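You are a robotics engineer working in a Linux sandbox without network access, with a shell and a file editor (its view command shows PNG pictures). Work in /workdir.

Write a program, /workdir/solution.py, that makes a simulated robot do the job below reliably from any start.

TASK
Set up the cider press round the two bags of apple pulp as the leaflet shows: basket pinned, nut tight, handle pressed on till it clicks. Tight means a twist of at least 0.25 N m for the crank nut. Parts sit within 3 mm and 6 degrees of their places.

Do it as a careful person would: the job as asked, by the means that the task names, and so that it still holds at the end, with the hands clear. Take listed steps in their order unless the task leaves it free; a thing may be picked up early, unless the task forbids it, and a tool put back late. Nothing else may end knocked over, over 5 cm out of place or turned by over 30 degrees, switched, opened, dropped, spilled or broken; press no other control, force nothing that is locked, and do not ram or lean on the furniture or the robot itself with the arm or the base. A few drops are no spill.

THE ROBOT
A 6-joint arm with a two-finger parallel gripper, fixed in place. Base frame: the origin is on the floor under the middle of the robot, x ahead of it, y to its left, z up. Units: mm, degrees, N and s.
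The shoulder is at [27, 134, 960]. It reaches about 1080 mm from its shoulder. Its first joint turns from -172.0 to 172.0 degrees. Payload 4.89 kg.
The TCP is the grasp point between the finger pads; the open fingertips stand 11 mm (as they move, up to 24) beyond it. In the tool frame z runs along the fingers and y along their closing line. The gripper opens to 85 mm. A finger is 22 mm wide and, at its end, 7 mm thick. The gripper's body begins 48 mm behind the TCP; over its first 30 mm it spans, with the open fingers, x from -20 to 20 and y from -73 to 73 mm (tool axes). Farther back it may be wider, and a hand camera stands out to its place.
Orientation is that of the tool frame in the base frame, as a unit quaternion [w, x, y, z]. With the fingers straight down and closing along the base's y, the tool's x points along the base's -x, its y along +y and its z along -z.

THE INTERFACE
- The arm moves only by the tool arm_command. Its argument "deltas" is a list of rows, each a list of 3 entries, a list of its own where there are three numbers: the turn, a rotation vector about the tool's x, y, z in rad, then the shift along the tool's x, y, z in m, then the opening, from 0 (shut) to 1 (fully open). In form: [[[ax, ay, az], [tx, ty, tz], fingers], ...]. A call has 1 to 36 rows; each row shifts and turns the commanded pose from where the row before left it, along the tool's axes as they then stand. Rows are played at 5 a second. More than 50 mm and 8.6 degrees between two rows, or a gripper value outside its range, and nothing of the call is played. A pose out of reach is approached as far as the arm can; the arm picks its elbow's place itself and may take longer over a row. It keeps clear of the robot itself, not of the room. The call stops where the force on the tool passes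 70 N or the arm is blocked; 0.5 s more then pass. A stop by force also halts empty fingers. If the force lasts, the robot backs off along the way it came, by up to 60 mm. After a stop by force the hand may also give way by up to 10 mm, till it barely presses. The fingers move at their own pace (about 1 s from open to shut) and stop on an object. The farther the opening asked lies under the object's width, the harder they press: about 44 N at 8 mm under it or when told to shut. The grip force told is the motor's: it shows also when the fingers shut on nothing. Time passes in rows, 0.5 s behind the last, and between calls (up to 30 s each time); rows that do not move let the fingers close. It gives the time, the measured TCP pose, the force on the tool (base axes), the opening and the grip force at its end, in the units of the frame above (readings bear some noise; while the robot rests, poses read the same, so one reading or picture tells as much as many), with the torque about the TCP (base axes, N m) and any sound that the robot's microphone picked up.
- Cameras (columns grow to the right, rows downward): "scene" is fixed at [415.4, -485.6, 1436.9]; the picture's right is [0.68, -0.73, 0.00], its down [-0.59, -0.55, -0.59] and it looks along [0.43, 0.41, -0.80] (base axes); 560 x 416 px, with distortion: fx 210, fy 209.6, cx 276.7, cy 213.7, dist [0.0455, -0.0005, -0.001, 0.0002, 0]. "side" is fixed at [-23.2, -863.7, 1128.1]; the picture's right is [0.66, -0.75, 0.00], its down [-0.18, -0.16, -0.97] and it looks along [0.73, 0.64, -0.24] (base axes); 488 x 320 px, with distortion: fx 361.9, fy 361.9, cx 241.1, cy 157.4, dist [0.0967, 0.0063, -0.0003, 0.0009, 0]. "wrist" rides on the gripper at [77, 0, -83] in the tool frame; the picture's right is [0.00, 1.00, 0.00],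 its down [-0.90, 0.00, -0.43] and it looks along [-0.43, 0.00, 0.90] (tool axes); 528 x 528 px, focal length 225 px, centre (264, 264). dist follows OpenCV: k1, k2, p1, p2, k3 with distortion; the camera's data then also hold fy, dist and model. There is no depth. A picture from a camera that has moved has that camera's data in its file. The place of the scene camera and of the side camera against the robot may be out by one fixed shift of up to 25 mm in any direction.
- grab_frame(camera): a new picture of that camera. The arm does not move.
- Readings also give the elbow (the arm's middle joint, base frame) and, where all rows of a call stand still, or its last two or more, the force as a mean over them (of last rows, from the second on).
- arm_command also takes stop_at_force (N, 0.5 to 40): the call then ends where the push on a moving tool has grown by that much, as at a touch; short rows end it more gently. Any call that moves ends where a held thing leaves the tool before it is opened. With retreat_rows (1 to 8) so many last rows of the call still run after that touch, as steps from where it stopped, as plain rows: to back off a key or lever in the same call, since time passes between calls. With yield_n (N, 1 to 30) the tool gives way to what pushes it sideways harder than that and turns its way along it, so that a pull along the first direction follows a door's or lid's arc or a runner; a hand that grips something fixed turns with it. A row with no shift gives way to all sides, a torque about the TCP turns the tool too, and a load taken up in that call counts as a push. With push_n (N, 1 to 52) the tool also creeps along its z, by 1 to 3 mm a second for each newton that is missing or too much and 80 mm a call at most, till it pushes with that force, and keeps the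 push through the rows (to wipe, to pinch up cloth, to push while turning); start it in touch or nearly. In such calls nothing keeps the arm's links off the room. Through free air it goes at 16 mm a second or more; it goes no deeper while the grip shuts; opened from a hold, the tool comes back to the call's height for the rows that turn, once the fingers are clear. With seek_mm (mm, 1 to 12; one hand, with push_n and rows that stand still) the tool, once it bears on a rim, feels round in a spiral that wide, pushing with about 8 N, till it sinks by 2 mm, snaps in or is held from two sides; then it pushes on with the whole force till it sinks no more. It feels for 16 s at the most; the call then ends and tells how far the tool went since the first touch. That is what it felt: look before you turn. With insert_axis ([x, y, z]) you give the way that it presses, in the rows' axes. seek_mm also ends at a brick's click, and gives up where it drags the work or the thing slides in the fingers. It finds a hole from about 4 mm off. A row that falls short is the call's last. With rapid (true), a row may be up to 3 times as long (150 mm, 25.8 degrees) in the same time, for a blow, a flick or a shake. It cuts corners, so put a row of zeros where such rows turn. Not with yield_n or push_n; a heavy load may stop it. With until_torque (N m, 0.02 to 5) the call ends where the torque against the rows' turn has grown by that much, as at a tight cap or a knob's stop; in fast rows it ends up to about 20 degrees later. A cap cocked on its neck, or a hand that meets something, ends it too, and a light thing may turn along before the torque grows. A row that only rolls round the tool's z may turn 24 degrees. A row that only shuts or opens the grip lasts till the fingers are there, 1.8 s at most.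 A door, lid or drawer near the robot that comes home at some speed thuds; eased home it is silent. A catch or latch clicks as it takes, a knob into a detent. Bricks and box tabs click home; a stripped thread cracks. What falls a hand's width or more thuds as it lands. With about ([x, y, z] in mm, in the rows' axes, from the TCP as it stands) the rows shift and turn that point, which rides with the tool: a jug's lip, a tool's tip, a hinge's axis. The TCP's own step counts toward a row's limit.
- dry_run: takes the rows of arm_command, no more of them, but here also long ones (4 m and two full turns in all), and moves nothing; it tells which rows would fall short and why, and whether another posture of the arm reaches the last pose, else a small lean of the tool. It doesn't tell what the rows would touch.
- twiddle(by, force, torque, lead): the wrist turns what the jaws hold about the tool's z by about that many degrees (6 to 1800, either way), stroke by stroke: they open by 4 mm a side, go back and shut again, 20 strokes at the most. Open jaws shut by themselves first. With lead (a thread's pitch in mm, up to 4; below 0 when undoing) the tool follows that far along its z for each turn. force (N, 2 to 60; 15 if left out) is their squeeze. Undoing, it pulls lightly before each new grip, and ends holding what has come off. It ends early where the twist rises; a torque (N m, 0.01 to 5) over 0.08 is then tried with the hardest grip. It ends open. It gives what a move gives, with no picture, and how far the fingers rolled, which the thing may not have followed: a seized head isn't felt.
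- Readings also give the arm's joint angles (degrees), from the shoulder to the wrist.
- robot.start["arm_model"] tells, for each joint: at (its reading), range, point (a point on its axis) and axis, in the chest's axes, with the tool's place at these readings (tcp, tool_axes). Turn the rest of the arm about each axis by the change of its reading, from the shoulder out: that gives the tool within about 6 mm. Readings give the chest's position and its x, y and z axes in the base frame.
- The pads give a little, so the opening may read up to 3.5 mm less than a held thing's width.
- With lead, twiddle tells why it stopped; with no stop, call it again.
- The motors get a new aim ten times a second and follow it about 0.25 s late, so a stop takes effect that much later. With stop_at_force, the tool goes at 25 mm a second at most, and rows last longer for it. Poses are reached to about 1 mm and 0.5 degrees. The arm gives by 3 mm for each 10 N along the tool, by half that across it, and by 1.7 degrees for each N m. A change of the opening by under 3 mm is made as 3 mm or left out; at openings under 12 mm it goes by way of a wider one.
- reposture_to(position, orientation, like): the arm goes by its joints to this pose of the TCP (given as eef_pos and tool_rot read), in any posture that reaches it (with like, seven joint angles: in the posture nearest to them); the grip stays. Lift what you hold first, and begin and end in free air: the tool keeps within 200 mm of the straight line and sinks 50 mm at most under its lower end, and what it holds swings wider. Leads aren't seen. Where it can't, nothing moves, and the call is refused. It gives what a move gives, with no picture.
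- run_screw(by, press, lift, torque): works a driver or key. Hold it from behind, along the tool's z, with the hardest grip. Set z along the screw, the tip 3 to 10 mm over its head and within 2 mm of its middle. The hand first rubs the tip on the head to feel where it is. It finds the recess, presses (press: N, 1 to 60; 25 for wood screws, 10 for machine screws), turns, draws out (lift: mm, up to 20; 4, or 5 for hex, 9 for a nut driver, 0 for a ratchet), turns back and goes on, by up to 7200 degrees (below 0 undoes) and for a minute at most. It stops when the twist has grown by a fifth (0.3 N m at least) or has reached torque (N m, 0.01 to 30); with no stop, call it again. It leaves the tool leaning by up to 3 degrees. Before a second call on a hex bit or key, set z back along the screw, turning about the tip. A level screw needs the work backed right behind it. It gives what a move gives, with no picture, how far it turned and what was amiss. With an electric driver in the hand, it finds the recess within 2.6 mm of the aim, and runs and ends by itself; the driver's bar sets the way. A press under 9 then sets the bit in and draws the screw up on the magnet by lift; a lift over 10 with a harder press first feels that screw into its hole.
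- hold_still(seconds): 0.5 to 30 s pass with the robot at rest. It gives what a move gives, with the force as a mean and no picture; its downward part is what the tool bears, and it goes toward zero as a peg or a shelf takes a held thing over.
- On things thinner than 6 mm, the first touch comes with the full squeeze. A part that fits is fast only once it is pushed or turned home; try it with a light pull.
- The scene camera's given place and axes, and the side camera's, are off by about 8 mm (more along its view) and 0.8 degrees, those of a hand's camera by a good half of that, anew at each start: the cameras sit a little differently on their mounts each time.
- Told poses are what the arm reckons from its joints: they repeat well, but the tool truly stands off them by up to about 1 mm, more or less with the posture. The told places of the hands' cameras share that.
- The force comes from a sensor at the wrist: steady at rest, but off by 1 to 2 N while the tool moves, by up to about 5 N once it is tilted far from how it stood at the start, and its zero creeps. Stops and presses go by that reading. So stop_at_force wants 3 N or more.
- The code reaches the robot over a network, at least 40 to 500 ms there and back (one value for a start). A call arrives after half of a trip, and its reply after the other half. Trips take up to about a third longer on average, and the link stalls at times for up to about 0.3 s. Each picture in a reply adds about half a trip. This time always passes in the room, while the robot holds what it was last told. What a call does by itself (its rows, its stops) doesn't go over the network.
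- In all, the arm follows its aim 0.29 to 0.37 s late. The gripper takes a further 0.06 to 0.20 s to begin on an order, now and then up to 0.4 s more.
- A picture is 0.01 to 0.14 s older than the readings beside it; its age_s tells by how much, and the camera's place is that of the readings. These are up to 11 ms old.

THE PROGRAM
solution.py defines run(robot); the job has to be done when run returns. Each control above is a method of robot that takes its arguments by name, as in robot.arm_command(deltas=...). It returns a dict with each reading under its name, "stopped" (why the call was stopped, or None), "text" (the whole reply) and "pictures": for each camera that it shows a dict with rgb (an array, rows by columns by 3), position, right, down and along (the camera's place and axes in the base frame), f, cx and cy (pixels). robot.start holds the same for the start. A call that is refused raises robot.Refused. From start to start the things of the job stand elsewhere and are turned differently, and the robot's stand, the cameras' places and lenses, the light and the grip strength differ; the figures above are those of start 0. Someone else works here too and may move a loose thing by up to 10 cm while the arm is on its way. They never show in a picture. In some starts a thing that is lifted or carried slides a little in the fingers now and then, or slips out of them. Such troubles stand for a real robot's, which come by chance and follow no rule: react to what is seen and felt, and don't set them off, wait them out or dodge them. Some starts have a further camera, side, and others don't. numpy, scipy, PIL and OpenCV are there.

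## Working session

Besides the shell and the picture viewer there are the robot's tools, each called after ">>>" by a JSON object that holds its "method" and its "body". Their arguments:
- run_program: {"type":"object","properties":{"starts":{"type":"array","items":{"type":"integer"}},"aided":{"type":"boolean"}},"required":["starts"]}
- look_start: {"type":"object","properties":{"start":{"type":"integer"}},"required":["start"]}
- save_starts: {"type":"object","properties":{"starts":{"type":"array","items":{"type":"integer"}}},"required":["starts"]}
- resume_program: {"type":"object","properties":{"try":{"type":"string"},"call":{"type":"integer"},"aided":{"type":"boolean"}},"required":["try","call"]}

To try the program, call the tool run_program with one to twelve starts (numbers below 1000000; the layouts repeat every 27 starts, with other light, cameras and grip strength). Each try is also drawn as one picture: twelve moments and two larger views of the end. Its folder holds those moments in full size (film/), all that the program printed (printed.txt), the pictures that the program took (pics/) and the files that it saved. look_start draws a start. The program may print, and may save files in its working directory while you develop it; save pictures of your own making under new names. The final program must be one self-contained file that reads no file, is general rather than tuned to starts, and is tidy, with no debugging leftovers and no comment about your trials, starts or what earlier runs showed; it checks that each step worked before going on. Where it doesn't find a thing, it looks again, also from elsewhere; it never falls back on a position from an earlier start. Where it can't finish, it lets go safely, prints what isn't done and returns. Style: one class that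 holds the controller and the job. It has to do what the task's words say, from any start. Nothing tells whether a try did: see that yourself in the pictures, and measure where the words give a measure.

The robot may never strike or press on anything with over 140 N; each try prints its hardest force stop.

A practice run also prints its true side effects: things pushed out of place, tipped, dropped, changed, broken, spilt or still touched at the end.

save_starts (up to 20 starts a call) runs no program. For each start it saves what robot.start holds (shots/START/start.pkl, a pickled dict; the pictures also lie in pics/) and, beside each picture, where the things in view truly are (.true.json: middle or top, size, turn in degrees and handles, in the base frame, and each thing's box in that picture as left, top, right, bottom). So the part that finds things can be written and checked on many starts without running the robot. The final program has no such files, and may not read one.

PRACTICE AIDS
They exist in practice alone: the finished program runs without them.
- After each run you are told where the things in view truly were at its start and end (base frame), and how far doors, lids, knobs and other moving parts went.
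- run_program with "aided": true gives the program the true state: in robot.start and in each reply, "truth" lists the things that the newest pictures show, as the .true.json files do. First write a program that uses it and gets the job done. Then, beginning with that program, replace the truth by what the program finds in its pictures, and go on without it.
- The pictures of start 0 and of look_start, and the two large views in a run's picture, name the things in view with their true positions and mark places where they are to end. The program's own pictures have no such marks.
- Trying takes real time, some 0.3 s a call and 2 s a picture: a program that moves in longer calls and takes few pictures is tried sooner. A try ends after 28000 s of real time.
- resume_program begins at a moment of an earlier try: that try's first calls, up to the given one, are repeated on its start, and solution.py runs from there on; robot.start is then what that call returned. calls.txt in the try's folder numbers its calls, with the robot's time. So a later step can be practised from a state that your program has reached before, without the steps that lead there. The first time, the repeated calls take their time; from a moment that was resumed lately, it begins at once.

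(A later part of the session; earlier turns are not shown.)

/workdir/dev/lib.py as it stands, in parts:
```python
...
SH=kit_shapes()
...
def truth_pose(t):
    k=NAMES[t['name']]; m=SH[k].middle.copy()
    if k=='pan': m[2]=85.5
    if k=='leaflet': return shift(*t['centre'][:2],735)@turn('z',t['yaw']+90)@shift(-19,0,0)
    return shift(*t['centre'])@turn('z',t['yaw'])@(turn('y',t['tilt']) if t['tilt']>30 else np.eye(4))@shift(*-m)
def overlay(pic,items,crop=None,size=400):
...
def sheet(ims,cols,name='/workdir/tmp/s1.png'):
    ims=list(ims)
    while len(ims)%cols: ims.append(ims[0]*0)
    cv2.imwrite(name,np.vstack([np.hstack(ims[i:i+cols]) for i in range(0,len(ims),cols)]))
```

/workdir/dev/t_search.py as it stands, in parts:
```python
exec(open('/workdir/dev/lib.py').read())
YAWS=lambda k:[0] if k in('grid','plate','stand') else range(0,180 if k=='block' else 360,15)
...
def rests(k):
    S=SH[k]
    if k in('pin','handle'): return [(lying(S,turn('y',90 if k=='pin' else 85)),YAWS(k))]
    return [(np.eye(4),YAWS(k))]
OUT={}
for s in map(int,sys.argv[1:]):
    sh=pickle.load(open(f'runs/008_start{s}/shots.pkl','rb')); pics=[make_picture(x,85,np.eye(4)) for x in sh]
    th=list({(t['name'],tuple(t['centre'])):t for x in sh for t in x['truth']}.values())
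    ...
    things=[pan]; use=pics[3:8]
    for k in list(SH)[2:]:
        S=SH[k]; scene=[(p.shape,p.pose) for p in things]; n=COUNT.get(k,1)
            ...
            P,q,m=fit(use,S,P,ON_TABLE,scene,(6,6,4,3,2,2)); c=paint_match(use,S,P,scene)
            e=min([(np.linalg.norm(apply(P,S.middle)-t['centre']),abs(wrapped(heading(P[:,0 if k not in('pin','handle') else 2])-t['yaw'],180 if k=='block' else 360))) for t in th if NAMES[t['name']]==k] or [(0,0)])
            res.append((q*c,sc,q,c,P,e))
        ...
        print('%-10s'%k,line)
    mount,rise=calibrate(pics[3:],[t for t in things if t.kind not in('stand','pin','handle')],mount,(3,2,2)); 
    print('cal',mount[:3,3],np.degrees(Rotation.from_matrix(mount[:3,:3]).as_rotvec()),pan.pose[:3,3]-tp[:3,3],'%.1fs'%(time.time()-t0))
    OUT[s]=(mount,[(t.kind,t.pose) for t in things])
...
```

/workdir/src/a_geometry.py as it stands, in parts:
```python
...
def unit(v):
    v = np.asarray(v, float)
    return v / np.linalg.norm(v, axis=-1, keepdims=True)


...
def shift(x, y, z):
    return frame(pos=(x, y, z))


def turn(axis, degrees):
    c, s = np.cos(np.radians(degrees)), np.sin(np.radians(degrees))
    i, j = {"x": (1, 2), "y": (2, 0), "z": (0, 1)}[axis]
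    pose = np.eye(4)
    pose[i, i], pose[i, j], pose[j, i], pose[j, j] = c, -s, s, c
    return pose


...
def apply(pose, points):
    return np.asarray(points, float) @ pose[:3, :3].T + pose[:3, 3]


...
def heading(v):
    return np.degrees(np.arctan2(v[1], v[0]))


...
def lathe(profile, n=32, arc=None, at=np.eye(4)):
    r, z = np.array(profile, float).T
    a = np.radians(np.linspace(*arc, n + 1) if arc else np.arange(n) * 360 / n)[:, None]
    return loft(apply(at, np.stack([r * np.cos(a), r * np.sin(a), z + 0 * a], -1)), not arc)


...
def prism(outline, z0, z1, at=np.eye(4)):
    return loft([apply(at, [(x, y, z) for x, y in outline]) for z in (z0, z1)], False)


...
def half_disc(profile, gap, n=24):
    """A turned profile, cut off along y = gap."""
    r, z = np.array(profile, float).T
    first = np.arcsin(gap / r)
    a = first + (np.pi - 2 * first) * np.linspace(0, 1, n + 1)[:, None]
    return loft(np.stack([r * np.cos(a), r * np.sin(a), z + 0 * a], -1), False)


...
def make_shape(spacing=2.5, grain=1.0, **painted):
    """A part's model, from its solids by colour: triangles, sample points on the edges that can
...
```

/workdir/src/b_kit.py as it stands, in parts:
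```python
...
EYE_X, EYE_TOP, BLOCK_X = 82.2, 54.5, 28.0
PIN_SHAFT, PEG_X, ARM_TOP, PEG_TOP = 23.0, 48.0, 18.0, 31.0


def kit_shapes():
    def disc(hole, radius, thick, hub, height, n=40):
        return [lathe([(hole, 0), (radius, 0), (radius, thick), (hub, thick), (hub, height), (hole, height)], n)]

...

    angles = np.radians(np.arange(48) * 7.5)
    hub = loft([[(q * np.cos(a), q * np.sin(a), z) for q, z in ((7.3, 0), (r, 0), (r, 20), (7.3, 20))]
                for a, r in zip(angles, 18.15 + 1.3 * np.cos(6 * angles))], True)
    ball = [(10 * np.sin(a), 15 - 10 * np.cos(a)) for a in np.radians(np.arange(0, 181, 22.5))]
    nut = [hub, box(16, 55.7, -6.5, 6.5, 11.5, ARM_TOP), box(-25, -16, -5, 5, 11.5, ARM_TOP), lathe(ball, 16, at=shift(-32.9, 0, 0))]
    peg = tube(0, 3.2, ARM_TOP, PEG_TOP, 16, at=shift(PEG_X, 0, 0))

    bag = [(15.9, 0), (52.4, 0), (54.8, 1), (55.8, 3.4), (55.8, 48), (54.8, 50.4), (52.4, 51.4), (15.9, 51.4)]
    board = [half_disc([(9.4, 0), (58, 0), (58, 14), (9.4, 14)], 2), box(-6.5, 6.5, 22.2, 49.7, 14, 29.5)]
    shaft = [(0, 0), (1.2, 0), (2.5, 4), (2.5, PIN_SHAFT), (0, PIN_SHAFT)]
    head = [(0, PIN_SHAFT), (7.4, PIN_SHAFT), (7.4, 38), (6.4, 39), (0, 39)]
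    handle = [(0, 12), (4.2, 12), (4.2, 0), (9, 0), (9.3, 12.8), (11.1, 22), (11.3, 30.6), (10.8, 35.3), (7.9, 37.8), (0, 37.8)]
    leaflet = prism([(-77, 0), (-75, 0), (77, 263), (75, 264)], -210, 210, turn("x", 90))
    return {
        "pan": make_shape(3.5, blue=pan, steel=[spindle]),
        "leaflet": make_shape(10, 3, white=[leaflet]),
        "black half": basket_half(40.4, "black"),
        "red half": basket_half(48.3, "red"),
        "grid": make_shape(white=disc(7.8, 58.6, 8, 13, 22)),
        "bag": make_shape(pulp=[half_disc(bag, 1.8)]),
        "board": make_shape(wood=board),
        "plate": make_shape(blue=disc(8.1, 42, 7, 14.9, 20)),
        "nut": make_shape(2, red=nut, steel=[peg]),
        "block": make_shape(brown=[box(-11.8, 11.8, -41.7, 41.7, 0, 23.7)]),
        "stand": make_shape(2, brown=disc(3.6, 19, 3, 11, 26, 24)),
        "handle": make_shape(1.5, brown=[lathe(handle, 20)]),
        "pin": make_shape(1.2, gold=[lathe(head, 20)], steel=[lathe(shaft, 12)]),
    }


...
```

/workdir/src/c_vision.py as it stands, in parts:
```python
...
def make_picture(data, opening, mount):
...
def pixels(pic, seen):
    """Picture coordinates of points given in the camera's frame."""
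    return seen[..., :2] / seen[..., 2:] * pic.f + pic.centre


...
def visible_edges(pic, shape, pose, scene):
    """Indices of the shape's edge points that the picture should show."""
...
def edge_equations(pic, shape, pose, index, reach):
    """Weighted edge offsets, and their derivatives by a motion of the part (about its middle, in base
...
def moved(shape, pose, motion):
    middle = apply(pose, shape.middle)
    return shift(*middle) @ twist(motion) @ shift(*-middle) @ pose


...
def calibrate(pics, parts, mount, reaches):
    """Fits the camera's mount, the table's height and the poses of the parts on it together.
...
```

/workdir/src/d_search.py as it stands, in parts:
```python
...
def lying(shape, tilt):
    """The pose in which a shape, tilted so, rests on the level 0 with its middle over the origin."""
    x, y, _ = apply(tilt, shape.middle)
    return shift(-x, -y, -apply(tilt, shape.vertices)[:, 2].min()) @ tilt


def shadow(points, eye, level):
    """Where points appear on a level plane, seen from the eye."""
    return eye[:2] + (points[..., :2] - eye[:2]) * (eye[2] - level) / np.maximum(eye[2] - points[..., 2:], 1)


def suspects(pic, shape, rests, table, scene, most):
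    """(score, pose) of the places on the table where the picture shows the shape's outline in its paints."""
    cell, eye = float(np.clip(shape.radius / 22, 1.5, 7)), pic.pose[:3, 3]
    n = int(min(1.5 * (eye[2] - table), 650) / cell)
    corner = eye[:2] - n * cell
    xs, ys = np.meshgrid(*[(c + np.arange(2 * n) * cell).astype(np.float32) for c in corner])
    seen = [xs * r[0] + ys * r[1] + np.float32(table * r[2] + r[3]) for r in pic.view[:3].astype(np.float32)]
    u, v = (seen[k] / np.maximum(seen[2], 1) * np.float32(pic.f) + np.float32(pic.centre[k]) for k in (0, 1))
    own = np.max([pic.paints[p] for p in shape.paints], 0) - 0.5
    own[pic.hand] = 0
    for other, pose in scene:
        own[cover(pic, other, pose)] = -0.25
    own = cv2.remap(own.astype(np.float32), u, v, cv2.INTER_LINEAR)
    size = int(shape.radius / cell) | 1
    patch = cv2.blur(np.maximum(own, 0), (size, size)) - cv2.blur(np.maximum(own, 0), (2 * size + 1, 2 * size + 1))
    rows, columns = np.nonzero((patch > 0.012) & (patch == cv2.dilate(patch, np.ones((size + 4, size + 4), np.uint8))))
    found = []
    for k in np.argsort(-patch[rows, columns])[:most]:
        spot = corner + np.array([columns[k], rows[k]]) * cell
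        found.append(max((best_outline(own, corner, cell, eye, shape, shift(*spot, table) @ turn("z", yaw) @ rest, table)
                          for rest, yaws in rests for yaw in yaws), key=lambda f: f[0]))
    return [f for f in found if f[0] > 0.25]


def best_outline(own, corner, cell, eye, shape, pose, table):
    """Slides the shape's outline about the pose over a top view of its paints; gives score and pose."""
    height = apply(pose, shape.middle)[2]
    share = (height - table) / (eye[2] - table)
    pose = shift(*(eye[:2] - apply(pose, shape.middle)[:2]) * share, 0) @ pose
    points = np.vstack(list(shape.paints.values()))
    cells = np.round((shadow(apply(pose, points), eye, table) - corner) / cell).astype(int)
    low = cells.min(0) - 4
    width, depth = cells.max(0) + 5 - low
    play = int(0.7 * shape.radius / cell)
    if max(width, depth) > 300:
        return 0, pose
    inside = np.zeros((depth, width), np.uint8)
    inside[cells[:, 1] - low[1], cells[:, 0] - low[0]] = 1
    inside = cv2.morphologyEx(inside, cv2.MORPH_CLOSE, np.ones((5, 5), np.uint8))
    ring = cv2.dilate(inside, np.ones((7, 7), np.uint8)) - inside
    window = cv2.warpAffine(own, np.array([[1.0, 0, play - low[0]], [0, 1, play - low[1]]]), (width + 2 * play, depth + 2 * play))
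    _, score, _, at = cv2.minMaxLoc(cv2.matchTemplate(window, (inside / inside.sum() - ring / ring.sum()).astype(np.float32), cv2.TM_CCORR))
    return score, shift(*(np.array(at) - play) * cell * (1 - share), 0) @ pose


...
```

View /workdir/tmp/s1.png

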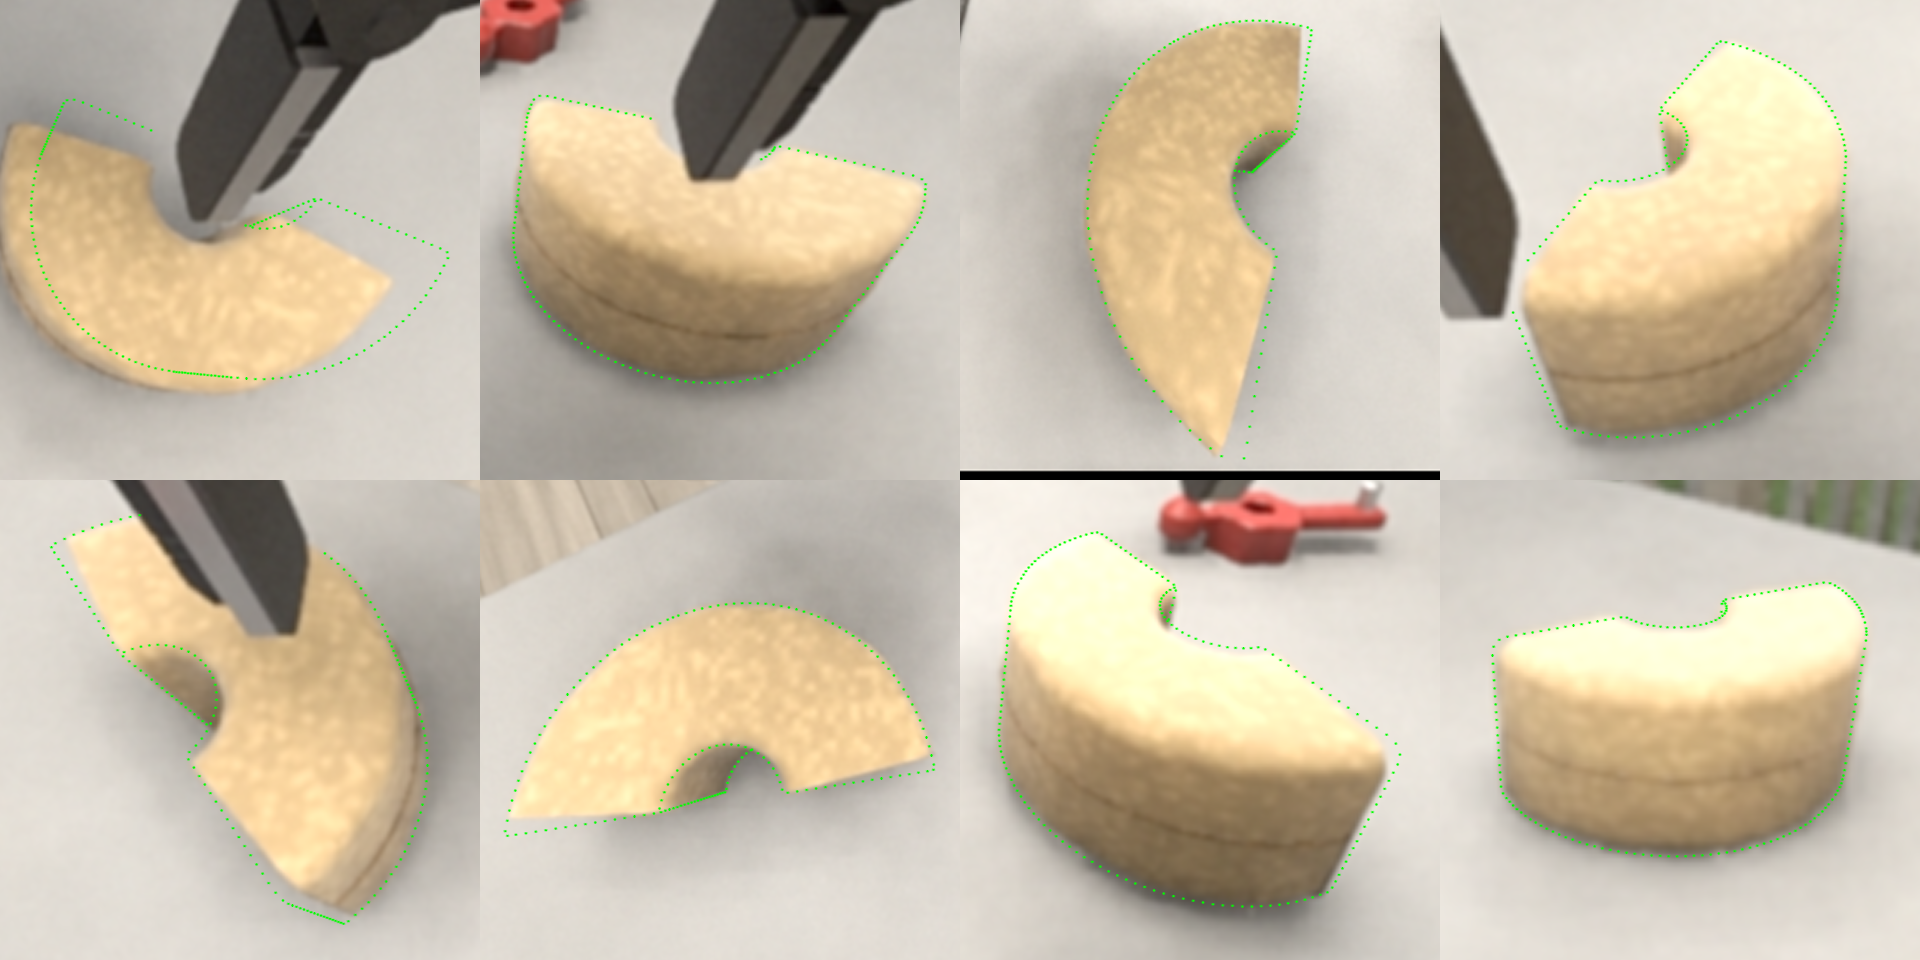

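```bash
cd /workdir && cat > dev/parfit.py <<'E'
exec(open('/workdir/dev/lib.py').read())
_skin=skin
def skin(solids,spacing): return np.zeros((1,3))
def parfit(build,x0,cases,spacing=2.5,reaches=(5,4,3,3,2,2,2),prior=3.,stiff=ON_TABLE):
    """cases: [pics,pose,scene]"""
    x=np.array(x0,float)
    for reach in reaches:
        S=make_shape(spacing,a=build(x)); n=len(x)
        # edge points follow the vertices: interpolate vertex displacement by nearest edge
        from scipy.spatial import cKDTree
        D=[]
        for k in range(n):
            y=x.copy(); y[k]+=1e-3; S2=make_shape(spacing,a=build(y))
            D.append((S2.points-S.points)/1e-3 if S2.points.shape==S.points.shape else np.zeros_like(S.points))
        D=np.array(D); N=n+6*len(cases); H=np.zeros((N,N)); g=np.zeros(N); H[:n,:n]=np.eye(n)/prior**2; W=[]
        for c,(pics,P,scene) in enumerate(cases):
            H[n+6*c:n+6*c+6,n+6*c:n+6*c+6]=stiff*100
            for pic in pics:
                idx=visible_edges(pic,S,P,scene)
                if not len(idx): continue
                off,w,A,_=edge_equations(pic,S,P,idx,reach); W+=list(w)
                J=np.einsum('kij,ij->ik',D[:,idx]@P[:3,:3].T,A[:,:3]); R=np.c_[J,A]; col=np.r_[0:n,n+6*c:n+6*c+6]
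                H[np.ix_(col,col)]+=R.T@(R*w[:,None]); g[col]+=R.T@(w*off)
        st=np.linalg.solve(H,g); x+=st[:n]
        for c,cs in enumerate(cases): cs[1]=moved(S,cs[1],st[n+6*c:n+6*c+6])
        print(reach,x,'%.3f'%np.mean(W))
    return x,make_shape(spacing,a=build(x))
def load(s):
    F={}
    for f in glob.glob('tmp/found*.pkl'): F.update(pickle.load(open(f,'rb')))
    sh=pickle.load(open(f'runs/008_start{s}/shots.pkl','rb')); m,th=F[s]
    return [make_picture(x,85,m) for x in sh],th
E
cat > tmp/v.py <<'E'
exec(open('/workdir/dev/parfit.py').read())
sh=pickle.load(open('runs/007_start9/shots.pkl','rb')); mount=pickle.load(open('tmp/m9.pkl','rb'))
bp=[make_picture(x,85,mount) for x in sh[19:26]]
t=min([t for t in sh[20]['truth'] if t['name']=='apple pulp bag'],key=lambda t:np.linalg.norm(np.array(t['centre'])-sh[20]['p']))
cases=[[bp,truth_pose(t),[]]]
for s in (28,31,32,35):
    pics,th=load(s)
    for k,P in th:
        if k=='bag': cases.append([pics[3:],P,[(SH[a],Q) for a,Q in th if Q is not P and a!='pin']])
def bag(x):
    ri,r0,r1,r2,z1,h,a=x
    return [lathe([(ri,0),(r0,0),(r1,z1),(r2,h/2),(r1,h-z1),(r0,h),(ri,h)],24,(a,180-a))]
x,S=parfit(bag,[16,52.5,55.3,56.5,4,51.7,5.5],cases)
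P=cases[0][1]; print((inv(truth_pose(t))@P)[:3,3],S.vertices.min(0),S.vertices.max(0))
ims=[overlay(p,[(S,P)],0,380) for p in bp[:5]]
cases=[]
for s in (28,31,32,35,29):
    pics,th=load(s)
    for k,P in th:
        if k=='stand': cases.append([pics[3:],P,[(SH[a],Q) for a,Q in th if Q is not P and a!='pin']])
def stand(x):
    hole,r,t,hub,h=x
    return [lathe([(hole, 0), (r, 0), (r, t), (hub, t), (hub, h), (hole, h)], 24)]
x,S=parfit(stand,[3.3,16,6,10,26],cases,2,(3,3,3,2,2,2,2))
for c in cases[::2]:
    pic=min(c[0],key=lambda p:np.linalg.norm(p.pose[:3,3]-c[1][:3,3])+1e3*(len(visible_edges(p,S,c[1],c[2]))<40))
    ims.append(overlay(pic,[(S,c[1])],0,380))
sheet(ims,5)
E
python3 tmp/v.py
```

```text
5 [15.83 53.54 55.44 56.64  3.36 51.29  5.9 ] 0.652
4 [15.75 53.96 55.59 56.73  3.47 50.97  5.98] 0.715
3 [15.72 54.13 55.74 56.78  3.89 50.78  5.99] 0.676
3 [15.72 54.25 55.82 56.81  4.11 50.64  5.98] 0.680
2 [15.69 54.27 55.86 56.83  4.27 50.58  5.95] 0.574
2 [15.68 54.29 55.9  56.83  4.4  50.52  5.93] 0.576
2 [15.67 54.31 55.92 56.84  4.5  50.46  5.91] 0.576
[ 0.07 -0.07  0.01] [-56.53   1.61   0.  ] [56.53 56.84 50.46]
3 [ 3.4  16.89  5.42 10.65 25.2 ] 0.473
3 [ 3.43 17.31  4.59 10.97 24.58] 0.641
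3 [ 3.44 17.47  4.16 11.09 24.26] 0.731
2 [ 3.44 17.52  4.05 11.12 24.13] 0.653
2 [ 3.44 17.54  3.96 11.13 24.06] 0.658
2 [ 3.43 17.56  3.89 11.14 24.02] 0.660
2 [ 3.43 17.57  3.83 11.14 23.99] 0.661
```

View /workdir/tmp/s1.png

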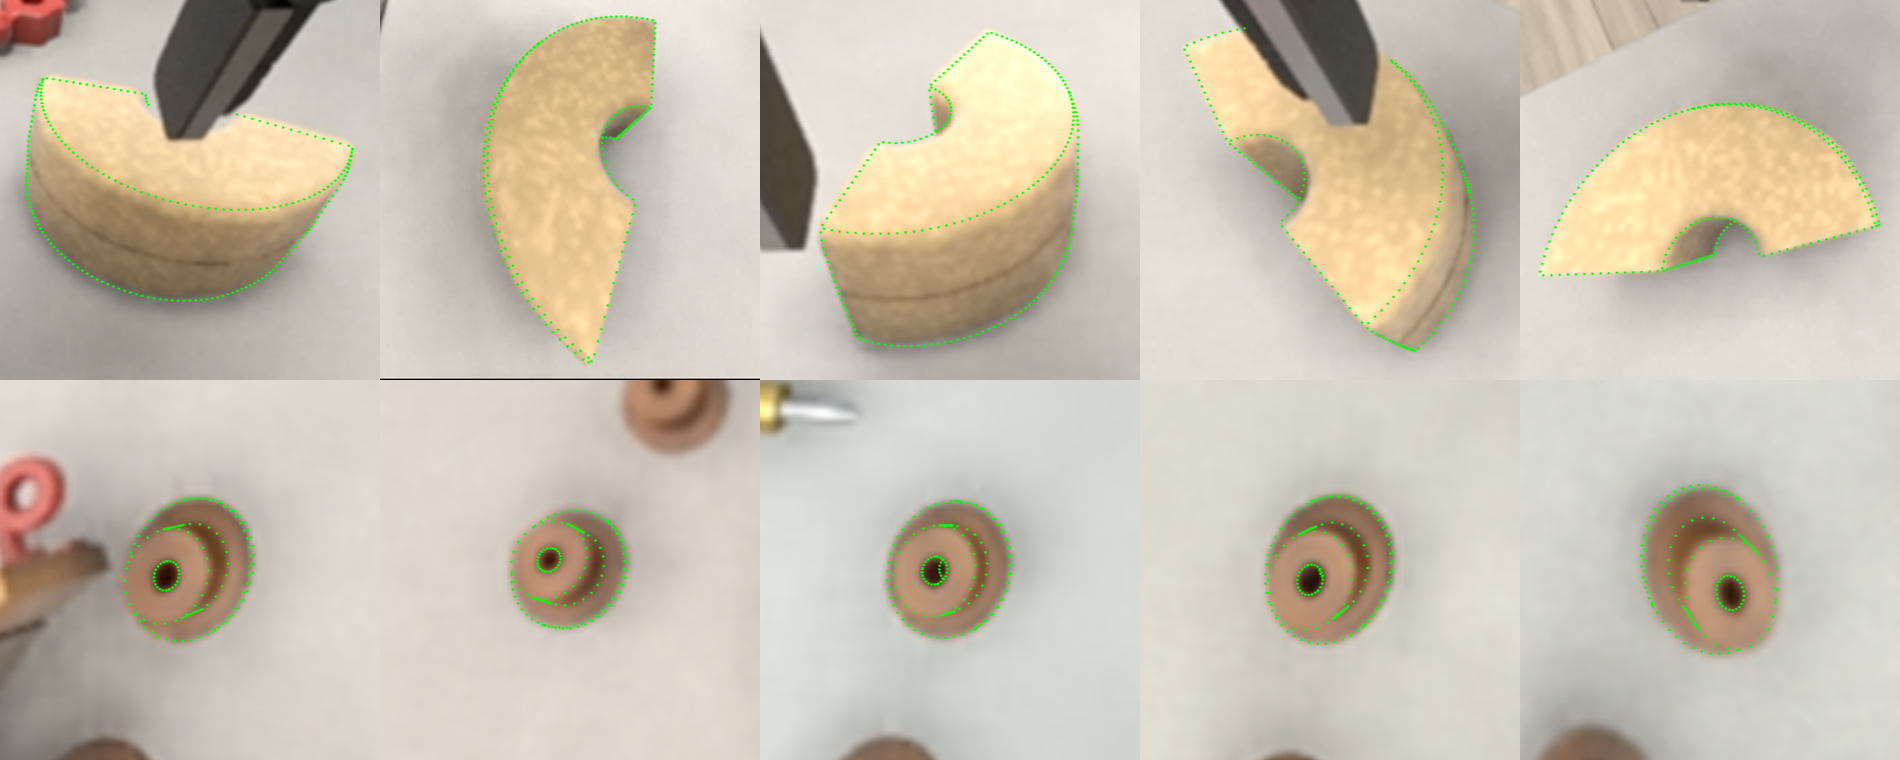

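```bash
cd /workdir && python3 - <<'E'
b=open('src/b_kit.py').read()
b=b.replace('''    bag = [(15.9, 0), (52.4, 0), (54.8, 1), (55.8, 3.4), (55.8, 48), (54.8, 50.4), (52.4, 51.4), (15.9, 51.4)]''',
'''    bag = [(15.7, 0), (52.5, 0), (55, 1.4), (56, 5), (56.8, 26), (56, 46.5), (55, 49.9), (52.5, 51.3), (15.7, 51.3)]''')
b=b.replace("pulp=[half_disc(bag, 1.8)]","pulp=[lathe(bag, 24, (6, 174))]")
b=b.replace("disc(3.6, 19, 3, 11, 26, 24)","disc(3.4, 17.5, 4, 11.1, 24, 24)")
open('src/b_kit.py','w').write(b)
d=open('src/d_search.py').read()
i=d.index("    found = []\n"); j=d.index("def best_outline")
d=d[:i]+'''    found = []
    for k in np.argsort(-patch[rows, columns])[:most]:
        spot = on_plane_from(eye, np.r_[corner + np.array([columns[k], rows[k]]) * cell, table], table + shape.middle[2])
        tries = [best_outline(own, corner, cell, eye, shape, shift(*spot, table) @ rest, table, 1.0) for rest in rests]
        tries = [best_outline(own, corner, cell, eye, shape, pose, table, 0.3)
                 for _, pose in sorted(tries, key=lambda t: -t[0])[:len(tries) // 2 + 1]]
        least = max(0.25, max(score for score, _ in tries) - 0.15)
        tries = [(score + fit([pic], shape, pose, ON_TABLE, (), (4, 3))[1], pose) for score, pose in tries if score > least]
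        found += sorted(tries, key=lambda t: -t[0])[:2]
    return found


'''+d[j:]
d=d.replace("on_plane_from(eye, np.r_[corner + np.array([columns[k], rows[k]]) * cell, table], table + shape.middle[2])","shadow(np.r_[corner + np.array([columns[k], rows[k]]) * cell, table], eye, table + shape.middle[2])")
d=d.replace("def best_outline(own, corner, cell, eye, shape, pose, table):","def best_outline(own, corner, cell, eye, shape, pose, table, play):")
d=d.replace('''    height = apply(pose, shape.middle)[2]
    share = (height - table) / (eye[2] - table)
    pose = shift(*(eye[:2] - apply(pose, shape.middle)[:2]) * share, 0) @ pose
''','''    share = (apply(pose, shape.middle)[2] - table) / (eye[2] - table)
''')
d=d.replace("play = int(0.7 * shape.radius / cell)","play = int(play * shape.radius / cell)")
d=d.replace('''    x, y, _ = apply(tilt, shape.middle)
    return shift(-x, -y, -apply(tilt, shape.vertices)[:, 2].min()) @ tilt''','''    x, y, _ = apply(tilt, shape.middle)
    return shift(-x, -y, -apply(tilt, shape.vertices)[:, 2].min() if tilt[2, 2] < 0.99 else 0) @ tilt''')
open('src/d_search.py','w').write(d)
t=open('dev/t_search.py').read()
t=t.replace('''    if k in('pin','handle'): return [(lying(S,turn('y',90 if k=='pin' else 85)),YAWS(k))]
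    return [(np.eye(4),YAWS(k))]''','''    r=lying(S,turn('y',{'pin':90,'handle':85}.get(k,0)))
    return [turn('z',y)@r for y in YAWS(k)]''')
t=t.replace("for k in list(SH)[2:]:","mount,rise=calibrate(pics[3:],[pan],mount,(8,6,4,4,3,3,2)); tab+=rise\n    for k in list(SH)[1:]:")
t=t.replace("e=min([(np","e=min([(np").replace("P[:,0 if k not in('pin','handle') else 2])-t['yaw']","P[:,0])-t['yaw']")
t=t.replace("    OUT[s]=","    L=[t for t in things if t.kind=='leaflet']\n    cv2.imwrite(f'tmp/lf{s}.png',np.hstack([overlay(pics[i],[(t.shape,t.pose) for t in things],None,400) for i in (5,)]))\n    OUT[s]=")
t=t.replace("(3,2,2)); \n","(6,4,4,3,3,2,2)); \n").replace("not in('stand','pin','handle')","not in('leaflet','pin','handle')")
open('dev/t_search.py','w').write(t)
E
export OMP_NUM_THREADS=1 OPENBLAS_NUM_THREADS=1; python3 dev/t_search.py 27 28 29 30 > tmp/o1 2>&1 & python3 dev/t_search.py 31 32 33 34 35 > tmp/o2 2>&1; wait; cat tmp/o1 tmp/o2 | grep -E '^(==|cal|red|pin|leaf|bag|Trace|.*Error)' | cut -c1-130; python3 - <<'E'
exec(open('/workdir/dev/lib.py').read())
sheet([cv2.imread(f'tmp/lf{s}.png') for s in range(27,36)],5)
E
```

```text
== 27 1.33 [-2.1  -1.61  5.5 ] 0 8.0s
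cal [-3.73 -3.19  2.73] [-0.21  0.17 -0.55] [-0.42 -0.21 -3.4 ] (0.4661071631831598, 5744) 8.9s
leaflet     [0.39 0.04 0.35 e707.0 122]
red half    [0.72 0.17 0.50 e8.6 6] (0.53 0.10 0.15) (0.67 0.18 0.03) (0.73 0.13 0.00) (0.66 0.14 0.00)
bag         [1.58 0.59 0.88 e3.7 0] [1.40 0.53 0.85 e3.6 0] (1.27 0.26 0.56) (0.77 0.26 0.45) (0.74 0.34 0.31) (0.76 0.24 0.28)
pin         [1.45 0.76 0.75 e899.4 147] [1.51 0.56 0.63 e3.7 92] (1.21 0.38 0.59) (1.15 0.36 0.42) (1.16 0.28 0.25) (1.19 0.19 0.2
cal [-3.64 -0.36  0.87] [ 0.06  0.14 -0.57] [-0.44 -0.26 -0.15] 24.1s
== 28 1.49 [-1.97 -9.18  5.5 ] -1 4.2s
cal [0.81 2.16 4.53] [0.05 0.33 0.03] [ 0.65 -1.98  0.48] (0.5692006833993047, 6482) 5.3s
leaflet    
red half    [1.22 0.64 0.71 e1.2 0] (0.77 0.28 0.23) (0.80 0.12 0.00) (0.65 0.26 0.00)
bag         [1.75 0.62 0.95 e1.0 0] [1.63 0.60 0.90 e2.4 1] (1.21 0.30 0.56) (0.94 0.35 0.48) (0.90 0.32 0.31)
pin         [1.51 0.75 0.89 e1.2 86] [1.58 0.61 0.87 e1.4 81] (1.14 0.33 0.85) (1.09 0.33 0.39) (1.16 0.43 0.28) (1.21 0.18 0.24)
cal [0.63 1.4  4.21] [-0.03  0.34  0.05] [ 0.58 -2.12  0.65] 21.8s
== 29 1.33 [  3.62  -0.82 -14.5 ] 0 4.1s
cal [-3.73  3.86  5.61] [ 0.53  0.17 -0.4 ] [ 1.44  0.64 -0.32] (0.47693524199231413, 6350) 5.0s
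leaflet     [0.37 0.05 0.34 e566.1 132]
red half    [0.75 0.49 0.72 e1.8 0] (0.71 0.20 0.16) (0.63 0.20 0.07) (0.75 0.09 0.00) (0.63 0.14 0.00)
bag         [1.67 0.65 0.98 e2.9 0] [1.61 0.58 0.95 e1.9 0] (0.88 0.28 0.44) (0.95 0.25 0.42) (0.84 0.21 0.43) (0.83 0.22 0.34)
pin         [1.71 0.71 0.85 e2.2 87] [1.63 0.57 0.87 e2.3 88] (1.00 0.28 0.62) (1.00 0.25 0.59) (1.00 0.20 0.60) (1.00 0.20 0.55)
cal [-3.1   0.64  5.86] [ 0.01  0.05 -0.44] [ 1.34  0.74 -0.01] 20.4s
== 30 1.43 [  8.91  -9.   -14.5 ] 6 7.5s
cal [ -3.47  -1.52 -15.69] [ 0.23  0.28 -0.39] [-0.67 -0.35 -1.15] (0.5318354187067591, 6620) 8.4s
leaflet    
red half    [0.68 0.25 0.05 e573.3 154] (0.62 0.06 0.00) (0.62 0.10 0.00) (0.61 0.13 0.00)
bag         [1.40 0.63 0.84 e1.3 0] [1.59 0.54 0.87 e1.1 0] (0.97 0.23 0.45) (0.77 0.31 0.26) (0.63 0.24 0.31) (0.75 0.22 0.30)
pin         [1.70 0.71 0.81 e1.4 97] [1.62 0.62 0.83 e1.3 96] (1.37 0.45 0.82) (1.16 0.32 0.79) (1.19 0.32 0.26) (1.35 0.30 0.23)
cal [ -3.38  -1.06 -16.69] [ 0.26  0.26 -0.4 ] [-0.82 -0.25  0.36] 24.6s
== 31 1.42 [2.25 6.91 5.5 ] 1 2.9s
cal [-1.98 -7.41  0.54] [ 0.32 -0.31  0.29] [-0.65 -0.63 -0.95] (0.5283726795656659, 6599) 3.9s
leaflet     [0.69 0.33 0.38 e671.3 86]
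red half    [1.32 0.56 0.76 e1.4 0] (0.73 0.24 0.18) (0.60 0.13 0.11) (0.60 0.14 0.04) (0.67 0.28 0.02)
bag         [1.73 0.65 0.91 e1.8 0] [1.67 0.56 0.95 e2.0 0] (0.91 0.32 0.50) (0.91 0.25 0.47) (0.76 0.22 0.41) (0.77 0.25 0.32)
pin         [1.68 0.70 0.86 e2.2 94] [1.64 0.72 0.82 e2.2 94] (1.34 0.51 0.76) (1.00 0.38 0.86) (0.98 0.33 0.79) (1.09 0.24 0.52)
cal [-1.97 -7.96  0.19] [ 0.27 -0.31  0.28] [-0.76 -0.73 -0.44] 17.8s
== 32 1.30 [-1.19 -3.05  5.5 ] 6 4.3s
cal [-1.59 -2.33  8.57] [ 0.23  0.23 -0.39] [0.05 0.07 0.3 ] (0.5685723344664493, 5733) 5.2s
leaflet     [0.52 0.06 0.35 e628.1 164]
red half    [0.77 0.24 0.53 e16.2 27] (0.81 0.27 0.18) (0.77 0.10 0.00) (0.72 0.16 0.00) (0.68 0.12 0.00)
bag         [1.66 0.69 0.94 e1.6 0] [1.47 0.64 0.92 e1.6 0] (0.98 0.35 0.43) (0.95 0.34 0.38) (0.82 0.32 0.38) (1.02 0.21 0.39)
pin         [1.68 0.70 0.86 e1.1 89] [1.10 0.49 0.85 e1132.3 96] (1.07 0.47 0.89) (1.48 0.49 0.81) (1.08 0.33 0.34) (1.13 0.37 0.2
cal [-1.56 -3.39  9.11] [ 0.16  0.22 -0.37] [-0.03  0.12 -0.18] 21.0s
== 33 1.45 [  1.42   0.2  -14.5 ] 0 4.3s
cal [-3.73  5.42 -2.48] [-0.04  0.06  0.13] [-0.4   1.07 -0.77] (0.5493949356873845, 6570) 5.1s
leaflet    
red half    [0.60 0.15 0.09 e489.3 48] (0.72 0.17 0.06) (0.64 0.19 0.00) (0.63 0.24 0.00)
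bag         [1.79 0.61 0.90 e1.7 0] [1.13 0.58 0.91 e1.7 0] (1.13 0.24 0.50) (0.77 0.26 0.25) (0.87 0.25 0.17) (0.81 0.21 0.15)
pin         [1.47 0.60 0.71 e2.0 80] [1.07 0.35 0.63 e129.4 118] (1.07 0.24 0.49) (1.07 0.39 0.29) (1.07 0.21 0.43) (1.09 0.29 0.3
cal [-3.71  5.66 -2.75] [-0.01  0.05  0.08] [-0.46  1.08 -0.22] 22.4s
== 34 1.31 [-7.07 -5.56  5.5 ] 4 4.8s
cal [-1.89 -0.51  1.23] [-0.12  0.19 -0.21] [-0.19 -0.31 -1.33] (0.5222978846745413, 5634) 5.6s
leaflet     [0.43 0.10 0.28 e643.2 177]
red half    [0.89 0.52 0.65 e1.6 0] (0.66 0.17 0.05) (0.69 0.11 0.00) (0.64 0.15 0.00) (0.61 0.24 0.00)
bag         [1.60 0.68 0.90 e2.1 0] [1.26 0.67 0.89 e2.0 0] (0.90 0.39 0.61) (0.91 0.37 0.56) (0.89 0.29 0.64) (1.07 0.21 0.51)
pin         [1.57 0.61 0.78 e2.3 165] [1.57 0.61 0.75 e2.5 70] (1.01 0.46 0.83) (1.34 0.46 0.72) (1.02 0.35 0.72) (1.15 0.33 0.55)
cal [-1.91  0.29  0.39] [-0.04  0.19 -0.23] [-0.25 -0.34  0.3 ] 20.6s
== 35 1.44 [-3.05  4.9   5.5 ] 0 7.2s
cal [-3.26  3.76  3.73] [-0.18  0.09 -0.27] [ 0.37 -0.28 -0.06] (0.5764756185147372, 5743) 8.0s
leaflet     [0.39 0.05 0.22 e675.0 106]
red half    [1.00 0.64 0.73 e0.3 1] (0.68 0.15 0.00) (0.68 0.15 0.00) (0.65 0.11 0.00) (0.59 0.17 0.00)
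bag         [1.70 0.67 0.94 e0.4 0] [1.66 0.64 0.94 e1.2 0] (0.81 0.34 0.51) (0.88 0.31 0.47) (1.15 0.23 0.52)
pin         [1.57 0.72 0.85 e0.9 109] [1.39 0.64 0.90 e1065.4 82] (1.32 0.39 0.92) (1.18 0.38 0.50) (1.23 0.29 0.43) (1.35 0.35 0.
cal [-3.21  3.79  3.35] [-0.17  0.08 -0.31] [ 0.29 -0.29  0.46] 23.3s
```

View /workdir/tmp/s1.png

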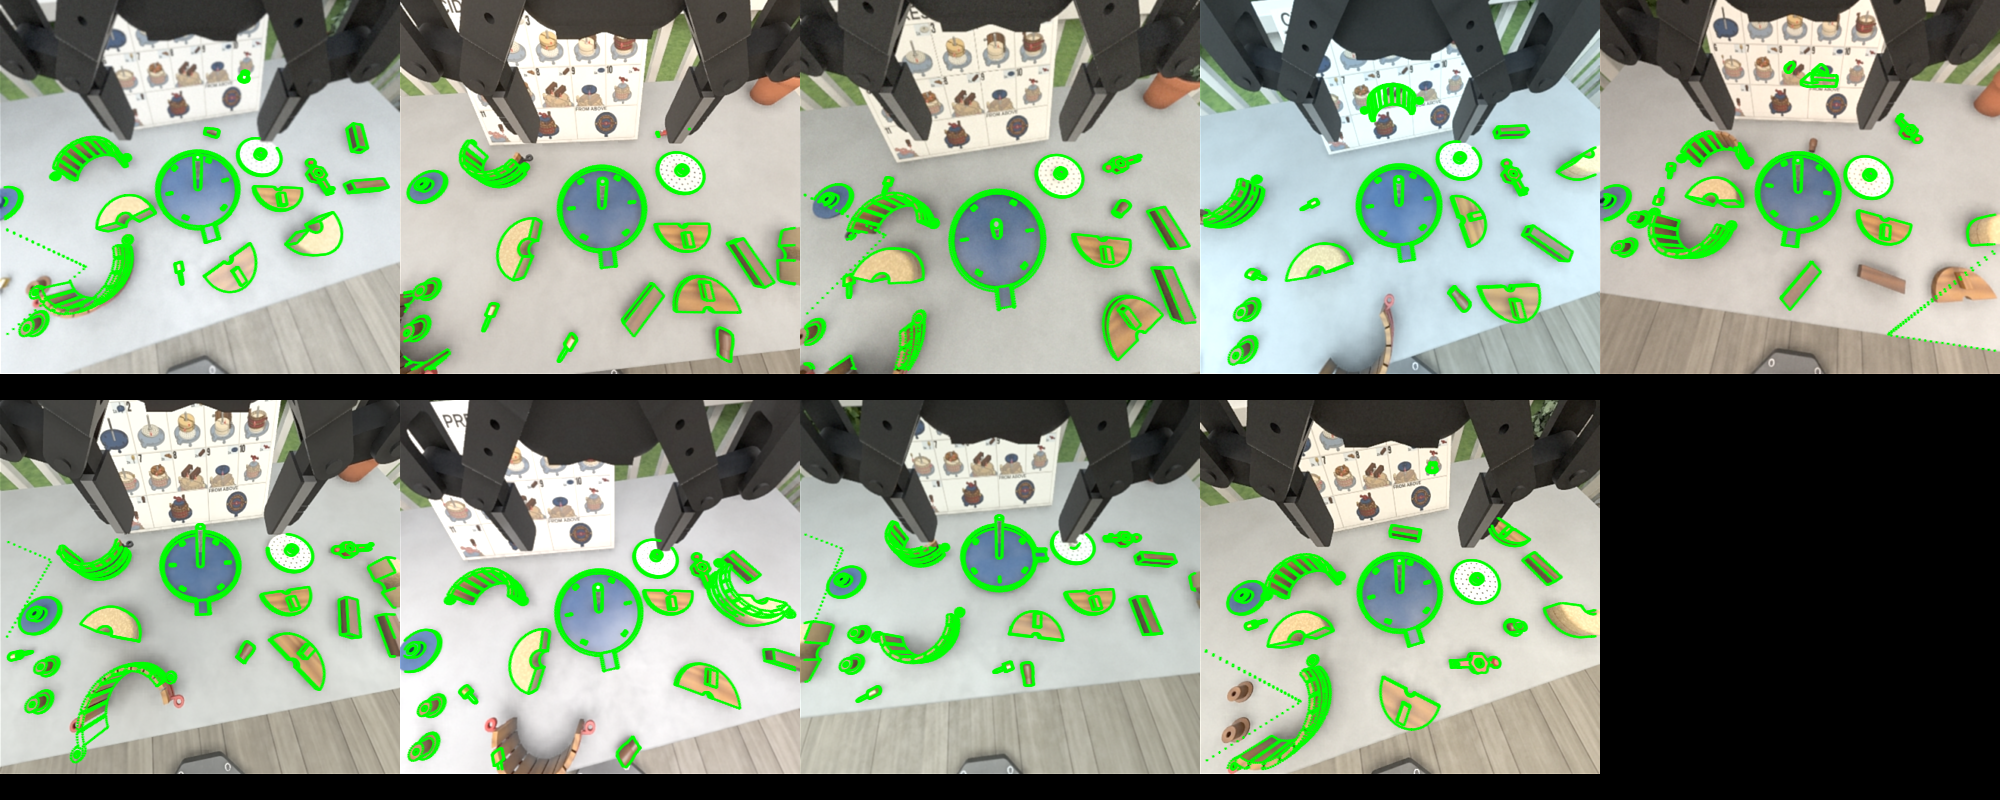

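```bash
cd /workdir && python3 - <<'E'
import pickle
print({(tuple(pickle.load(open(f'shots/{s}/start.pkl','rb'))['chest position']),str(pickle.load(open(f'shots/{s}/start.pkl','rb'))['chest axes'])) for s in range(30)})
print(pickle.load(open('shots/3/start.pkl','rb'))['arm_model'])
E
cat >> src/d_search.py <<'E'


def landmarks(pics):
    """Points in space that are seen alike in two pictures taken one after the other."""
    sift, points = cv2.SIFT_create(contrastThreshold=0.02), [np.zeros((0, 3))]
    features = [sift.detectAndCompute(cv2.resize(p.soft.mean(2), None, fx=2, fy=2).astype(np.uint8),
                                      np.kron(~p.hand, np.ones((2, 2))).astype(np.uint8)) for p in pics]
    for a, b, (keys_a, codes_a), (keys_b, codes_b) in zip(pics, pics[1:], features, features[1:]):
        if min(len(keys_a), len(keys_b)) < 10:
            continue
        uv = np.array([(keys_a[m.queryIdx].pt, keys_b[m.trainIdx].pt)
                       for m in cv2.BFMatcher(crossCheck=True).match(codes_a, codes_b)]) / 2 - 0.25
        u, v = (unit(np.c_[(uv[:, k] - p.centre) / p.f, np.ones(len(uv))] @ p.pose[:3, :3].T) for k, p in enumerate((a, b)))
        base, normal = b.pose[:3, 3] - a.pose[:3, 3], np.cross(u, v)
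        sine = np.linalg.norm(normal, axis=1) + 1e-9
        distance = np.sum(np.cross(base, v) * normal, 1) / sine ** 2
        good = (sine > 0.1) & (np.abs(normal @ base) / sine < 3) & (distance > 100)
        points.append(a.pose[:3, 3] + u[good] * distance[good, None])
    return np.vstack(points)


def leaflet_pose(points, table):
    """The pose of the sloping sheet that most of the points above the table lie on, and their number."""
    points = points[(points[:, 2] > table + 25) & (points[:, 2] < table + 270)]
    best = (0, None)
    for yaw in np.arange(-180, 180, 1.0) if len(points) else ():
        x, y, z = apply(turn("z", -yaw), points).T
        foot = x - (z - table) / np.tan(np.radians(LEAFLET_SLOPE))
        level = (np.abs(foot[:, None] - foot) < 4) & (np.abs(y[:, None] - y) < 330)
        on = level[level.sum(1).argmax()]
        if on.sum() > best[0]:
            side = np.mean(np.quantile(y[on], (0.01, 0.99)))
            best = (on.sum(), turn("z", yaw) @ shift(np.median(foot[on]), side, table))
    return best
E
python3 - <<'E'
b=open('/workdir/src/b_kit.py').read()
b=b.replace("leaflet = prism([(-77, 0), (-75, 0), (77, 263), (75, 264)], -210, 210, turn(\"x\", 90))","leaflet = prism([(-8, 0), (150, 0), (150, 270), (147, 270)], -220, 220, turn(\"x\", 90))")
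b=b.replace("PIN_SHAFT, PEG_X, ARM_TOP, PEG_TOP = 23.0, 48.0, 18.0, 31.0\n","PIN_SHAFT, PEG_X, ARM_TOP, PEG_TOP = 23.0, 48.0, 18.0, 31.0\nLEAFLET_SLOPE = 60.0\n")
open('/workdir/src/b_kit.py','w').write(b)
E
cat > tmp/v.py <<'E'
exec(open('/workdir/dev/parfit.py').read())
ims=[]
for s in range(27,36):
    pics,th=load(s); t0=time.time()
    pts=landmarks(pics); pan=th[0][1]
    pts=pts[np.linalg.norm(pts-pan[:3,3],axis=1)<600]
    n,P=leaflet_pose(pts,735); print(s,len(pts),n,(inv(pan)@P)[:3,3],round(heading(P[:,0])),'%.1f'%(time.time()-t0))
    im=overlay(pics[5],[(SH['leaflet'],P)],None,400)[::-1,::-1].copy()
    for u in (pixels(pics[5],apply(pics[5].view,pts[pts[:,2]>760]))-[0,-34])*400/528: cv2.circle(im,tuple(np.round(u).astype(int).clip(-999,999).tolist()),1,(0,0,255),-1)
    ims.append(im[::-1,::-1])
sheet(ims,5)
E
python3 tmp/v.py
```

```text
{((0.1, -0.0, 960.0), '[[1.0, 0.0, 0.0], [0.0, 1.0, 0.0], [0.0, 0.0, 1.0]]'), ((-0.0, -0.0, 960.0), '[[1.0, 0.0, 0.0], [0.0, 1.0, 0.0], [0.0, 0.0, 1.0]]'), ((0.1, 0.1, 960.1), '[[1.0, 0.0004, 0.0], [-0.0004, 1.0, 0.0], [0.0, 0.0, 1.0]]'), ((-0.0, -0.1, 959.9), '[[1.0, 0.0004, 0.0], [-0.0004, 1.0, 0.0], [0.0, 0.0, 1.0]]'), ((0.2, 0.1, 959.9), '[[1.0, 0.0004, 0.0], [-0.0004, 1.0, 0.0], [0.0, 0.0, 1.0]]'), ((0.1, 0.1, 960.0), '[[1.0, 0.0, 0.0], [0.0, 1.0, 0.0], [0.0, 0.0, 1.0]]'), ((-0.1, 0.0, 960.1), '[[1.0, 0.0, 0.0], [0.0, 1.0, 0.0], [0.0, 0.0, 1.0]]'), ((-0.4, -0.1, 959.9), '[[1.0, 0.0004, 0.0], [-0.0004, 1.0, 0.0], [0.0, 0.0, 1.0]]'), ((0.0, -0.2, 960.0), '[[1.0, 0.0, 0.0], [0.0, 1.0, 0.0], [0.0, 0.0, 1.0]]'), ((-0.1, 0.0, 959.9), '[[1.0, 0.0, 0.0], [0.0, 1.0, 0.0], [0.0, 0.0, 1.0]]'), ((0.1, 0.2, 959.9), '[[1.0, -0.0002, 0.0], [0.0002, 1.0, 0.0], [0.0, 0.0, 1.0]]'), ((0.0, 0.1, 960.0), '[[1.0, 0.0, 0.0], [0.0, 1.0, 0.0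], [0.0, 0.0, 1.0]]'), ((-0.1, -0.1, 960.1), '[[1.0, 0.0, 0.0], [0.0, 1.0, 0.0], [0.0, 0.0, 1.0]]'), ((0.1, 0.0, 960.2), '[[1.0, 0.0, 0.0], [0.0, 1.0, 0.0], [0.0, 0.0, 1.0]]'), ((-0.1, 0.0, 960.0), '[[1.0, 0.0, 0.0], [0.0, 1.0, 0.0], [0.0, 0.0, 1.0]]'), ((0.0, -0.1, 960.1), '[[1.0, 0.0, 0.0], [0.0, 1.0, 0.0], [0.0, 0.0, 1.0]]'), ((0.0, -0.1, 959.8), '[[1.0, -0.0002, 0.0], [0.0002, 1.0, 0.0], [0.0, 0.0, 1.0]]'), ((0.0, -0.1, 960.0), '[[1.0, 0.0, 0.0], [0.0, 1.0, 0.0], [0.0, 0.0, 1.0]]'), ((-0.0, 0.0, 960.0), '[[1.0, -0.0002, 0.0], [0.0002, 1.0, 0.0], [0.0, 0.0, 1.0]]'), ((0.0, -0.2, 960.1), '[[1.0, 0.0004, 0.0], [-0.0004, 1.0, 0.0], [0.0, 0.0, 1.0]]'), ((-0.0, -0.1, 960.3), '[[1.0, 0.0004, 0.0], [-0.0004, 1.0, 0.0], [0.0, 0.0, 1.0]]'), ((-0.1, 0.1, 960.0), '[[1.0, 0.0004, 0.0], [-0.0004, 1.0, 0.0], [0.0, 0.0, 1.0]]'), ((0.1, 0.1, 959.9), '[[1.0, 0.0, 0.0], [0.0, 1.0, 0.0], [0.0, 0.0, 1.0]]'), ((0.2, 0.1, 960.0), '[[1.0, -0.0002, 0.0], [0.0002, 1.0, 0.0], [0.0, 0.0, 1.0]]'), ((0.1, 0.0, 959.9), '[[1.0, 0.0, 0.0], [0.0, 1.0, 0.0], [0.0, 0.0, 1.0]]')}
{'at': [-78.59, -15.76, 0.0, 107.2, 91.48, 89.99, -78.58], 'range': [[-170.0, 170.0], [-95.0, 112.0], [0.0, 0.0], [2.0, 164.0], [-66.0, 273.0], [-170.0, 170.0], [-175.0, 175.0]], 'point': [[60.0, 0.0, 0.0], [195.3, 27.3, 0.0], [195.3, 27.3, 0.0], [44.0, 114.5, 409.0], [121.6, -269.6, 399.1], [246.1, -244.5, 399.1], [265.9, -342.6, 299.2]], 'axis': [[0.0, 0.0, 1.0], [0.9802, 0.1979, 0.0], [0.0, 0.0, 0.0], [0.9802, 0.1979, 0.0], [-0.9802, -0.1979, 0.0], [-0.1979, 0.9802, -0.0006], [0.0002, -0.0006, -1.0]], 'slides': [False, False, False, False, False, False, False], 'tcp': [265.9, -342.6, 157.1], 'tool_axes': [[-1.0, 0.0001, -0.0002], [0.0001, 1.0, -0.0006], [0.0002, -0.0006, -1.0]]}
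27 251 73 [ 17.33 223.78   0.65] -3 2.1
28 572 261 [-86.5  199.58  -0.15] 43 2.7
29 400 142 [-42.56 228.58   0.51] -43 2.5
30 572 264 [ -0.51 188.5    0.14] 0 2.6
31 445 161 [-10.96 229.67   0.94] 49 2.4
32 782 480 [-30.51 143.2    0.68] -45 2.4
33 394 186 [-142.76  192.5     0.72] -51 2.3
34 358 140 [181.62  55.99   0.2 ] 46 2.3
35 451 152 [-16.3  234.9    0.04] -1 2.4
```

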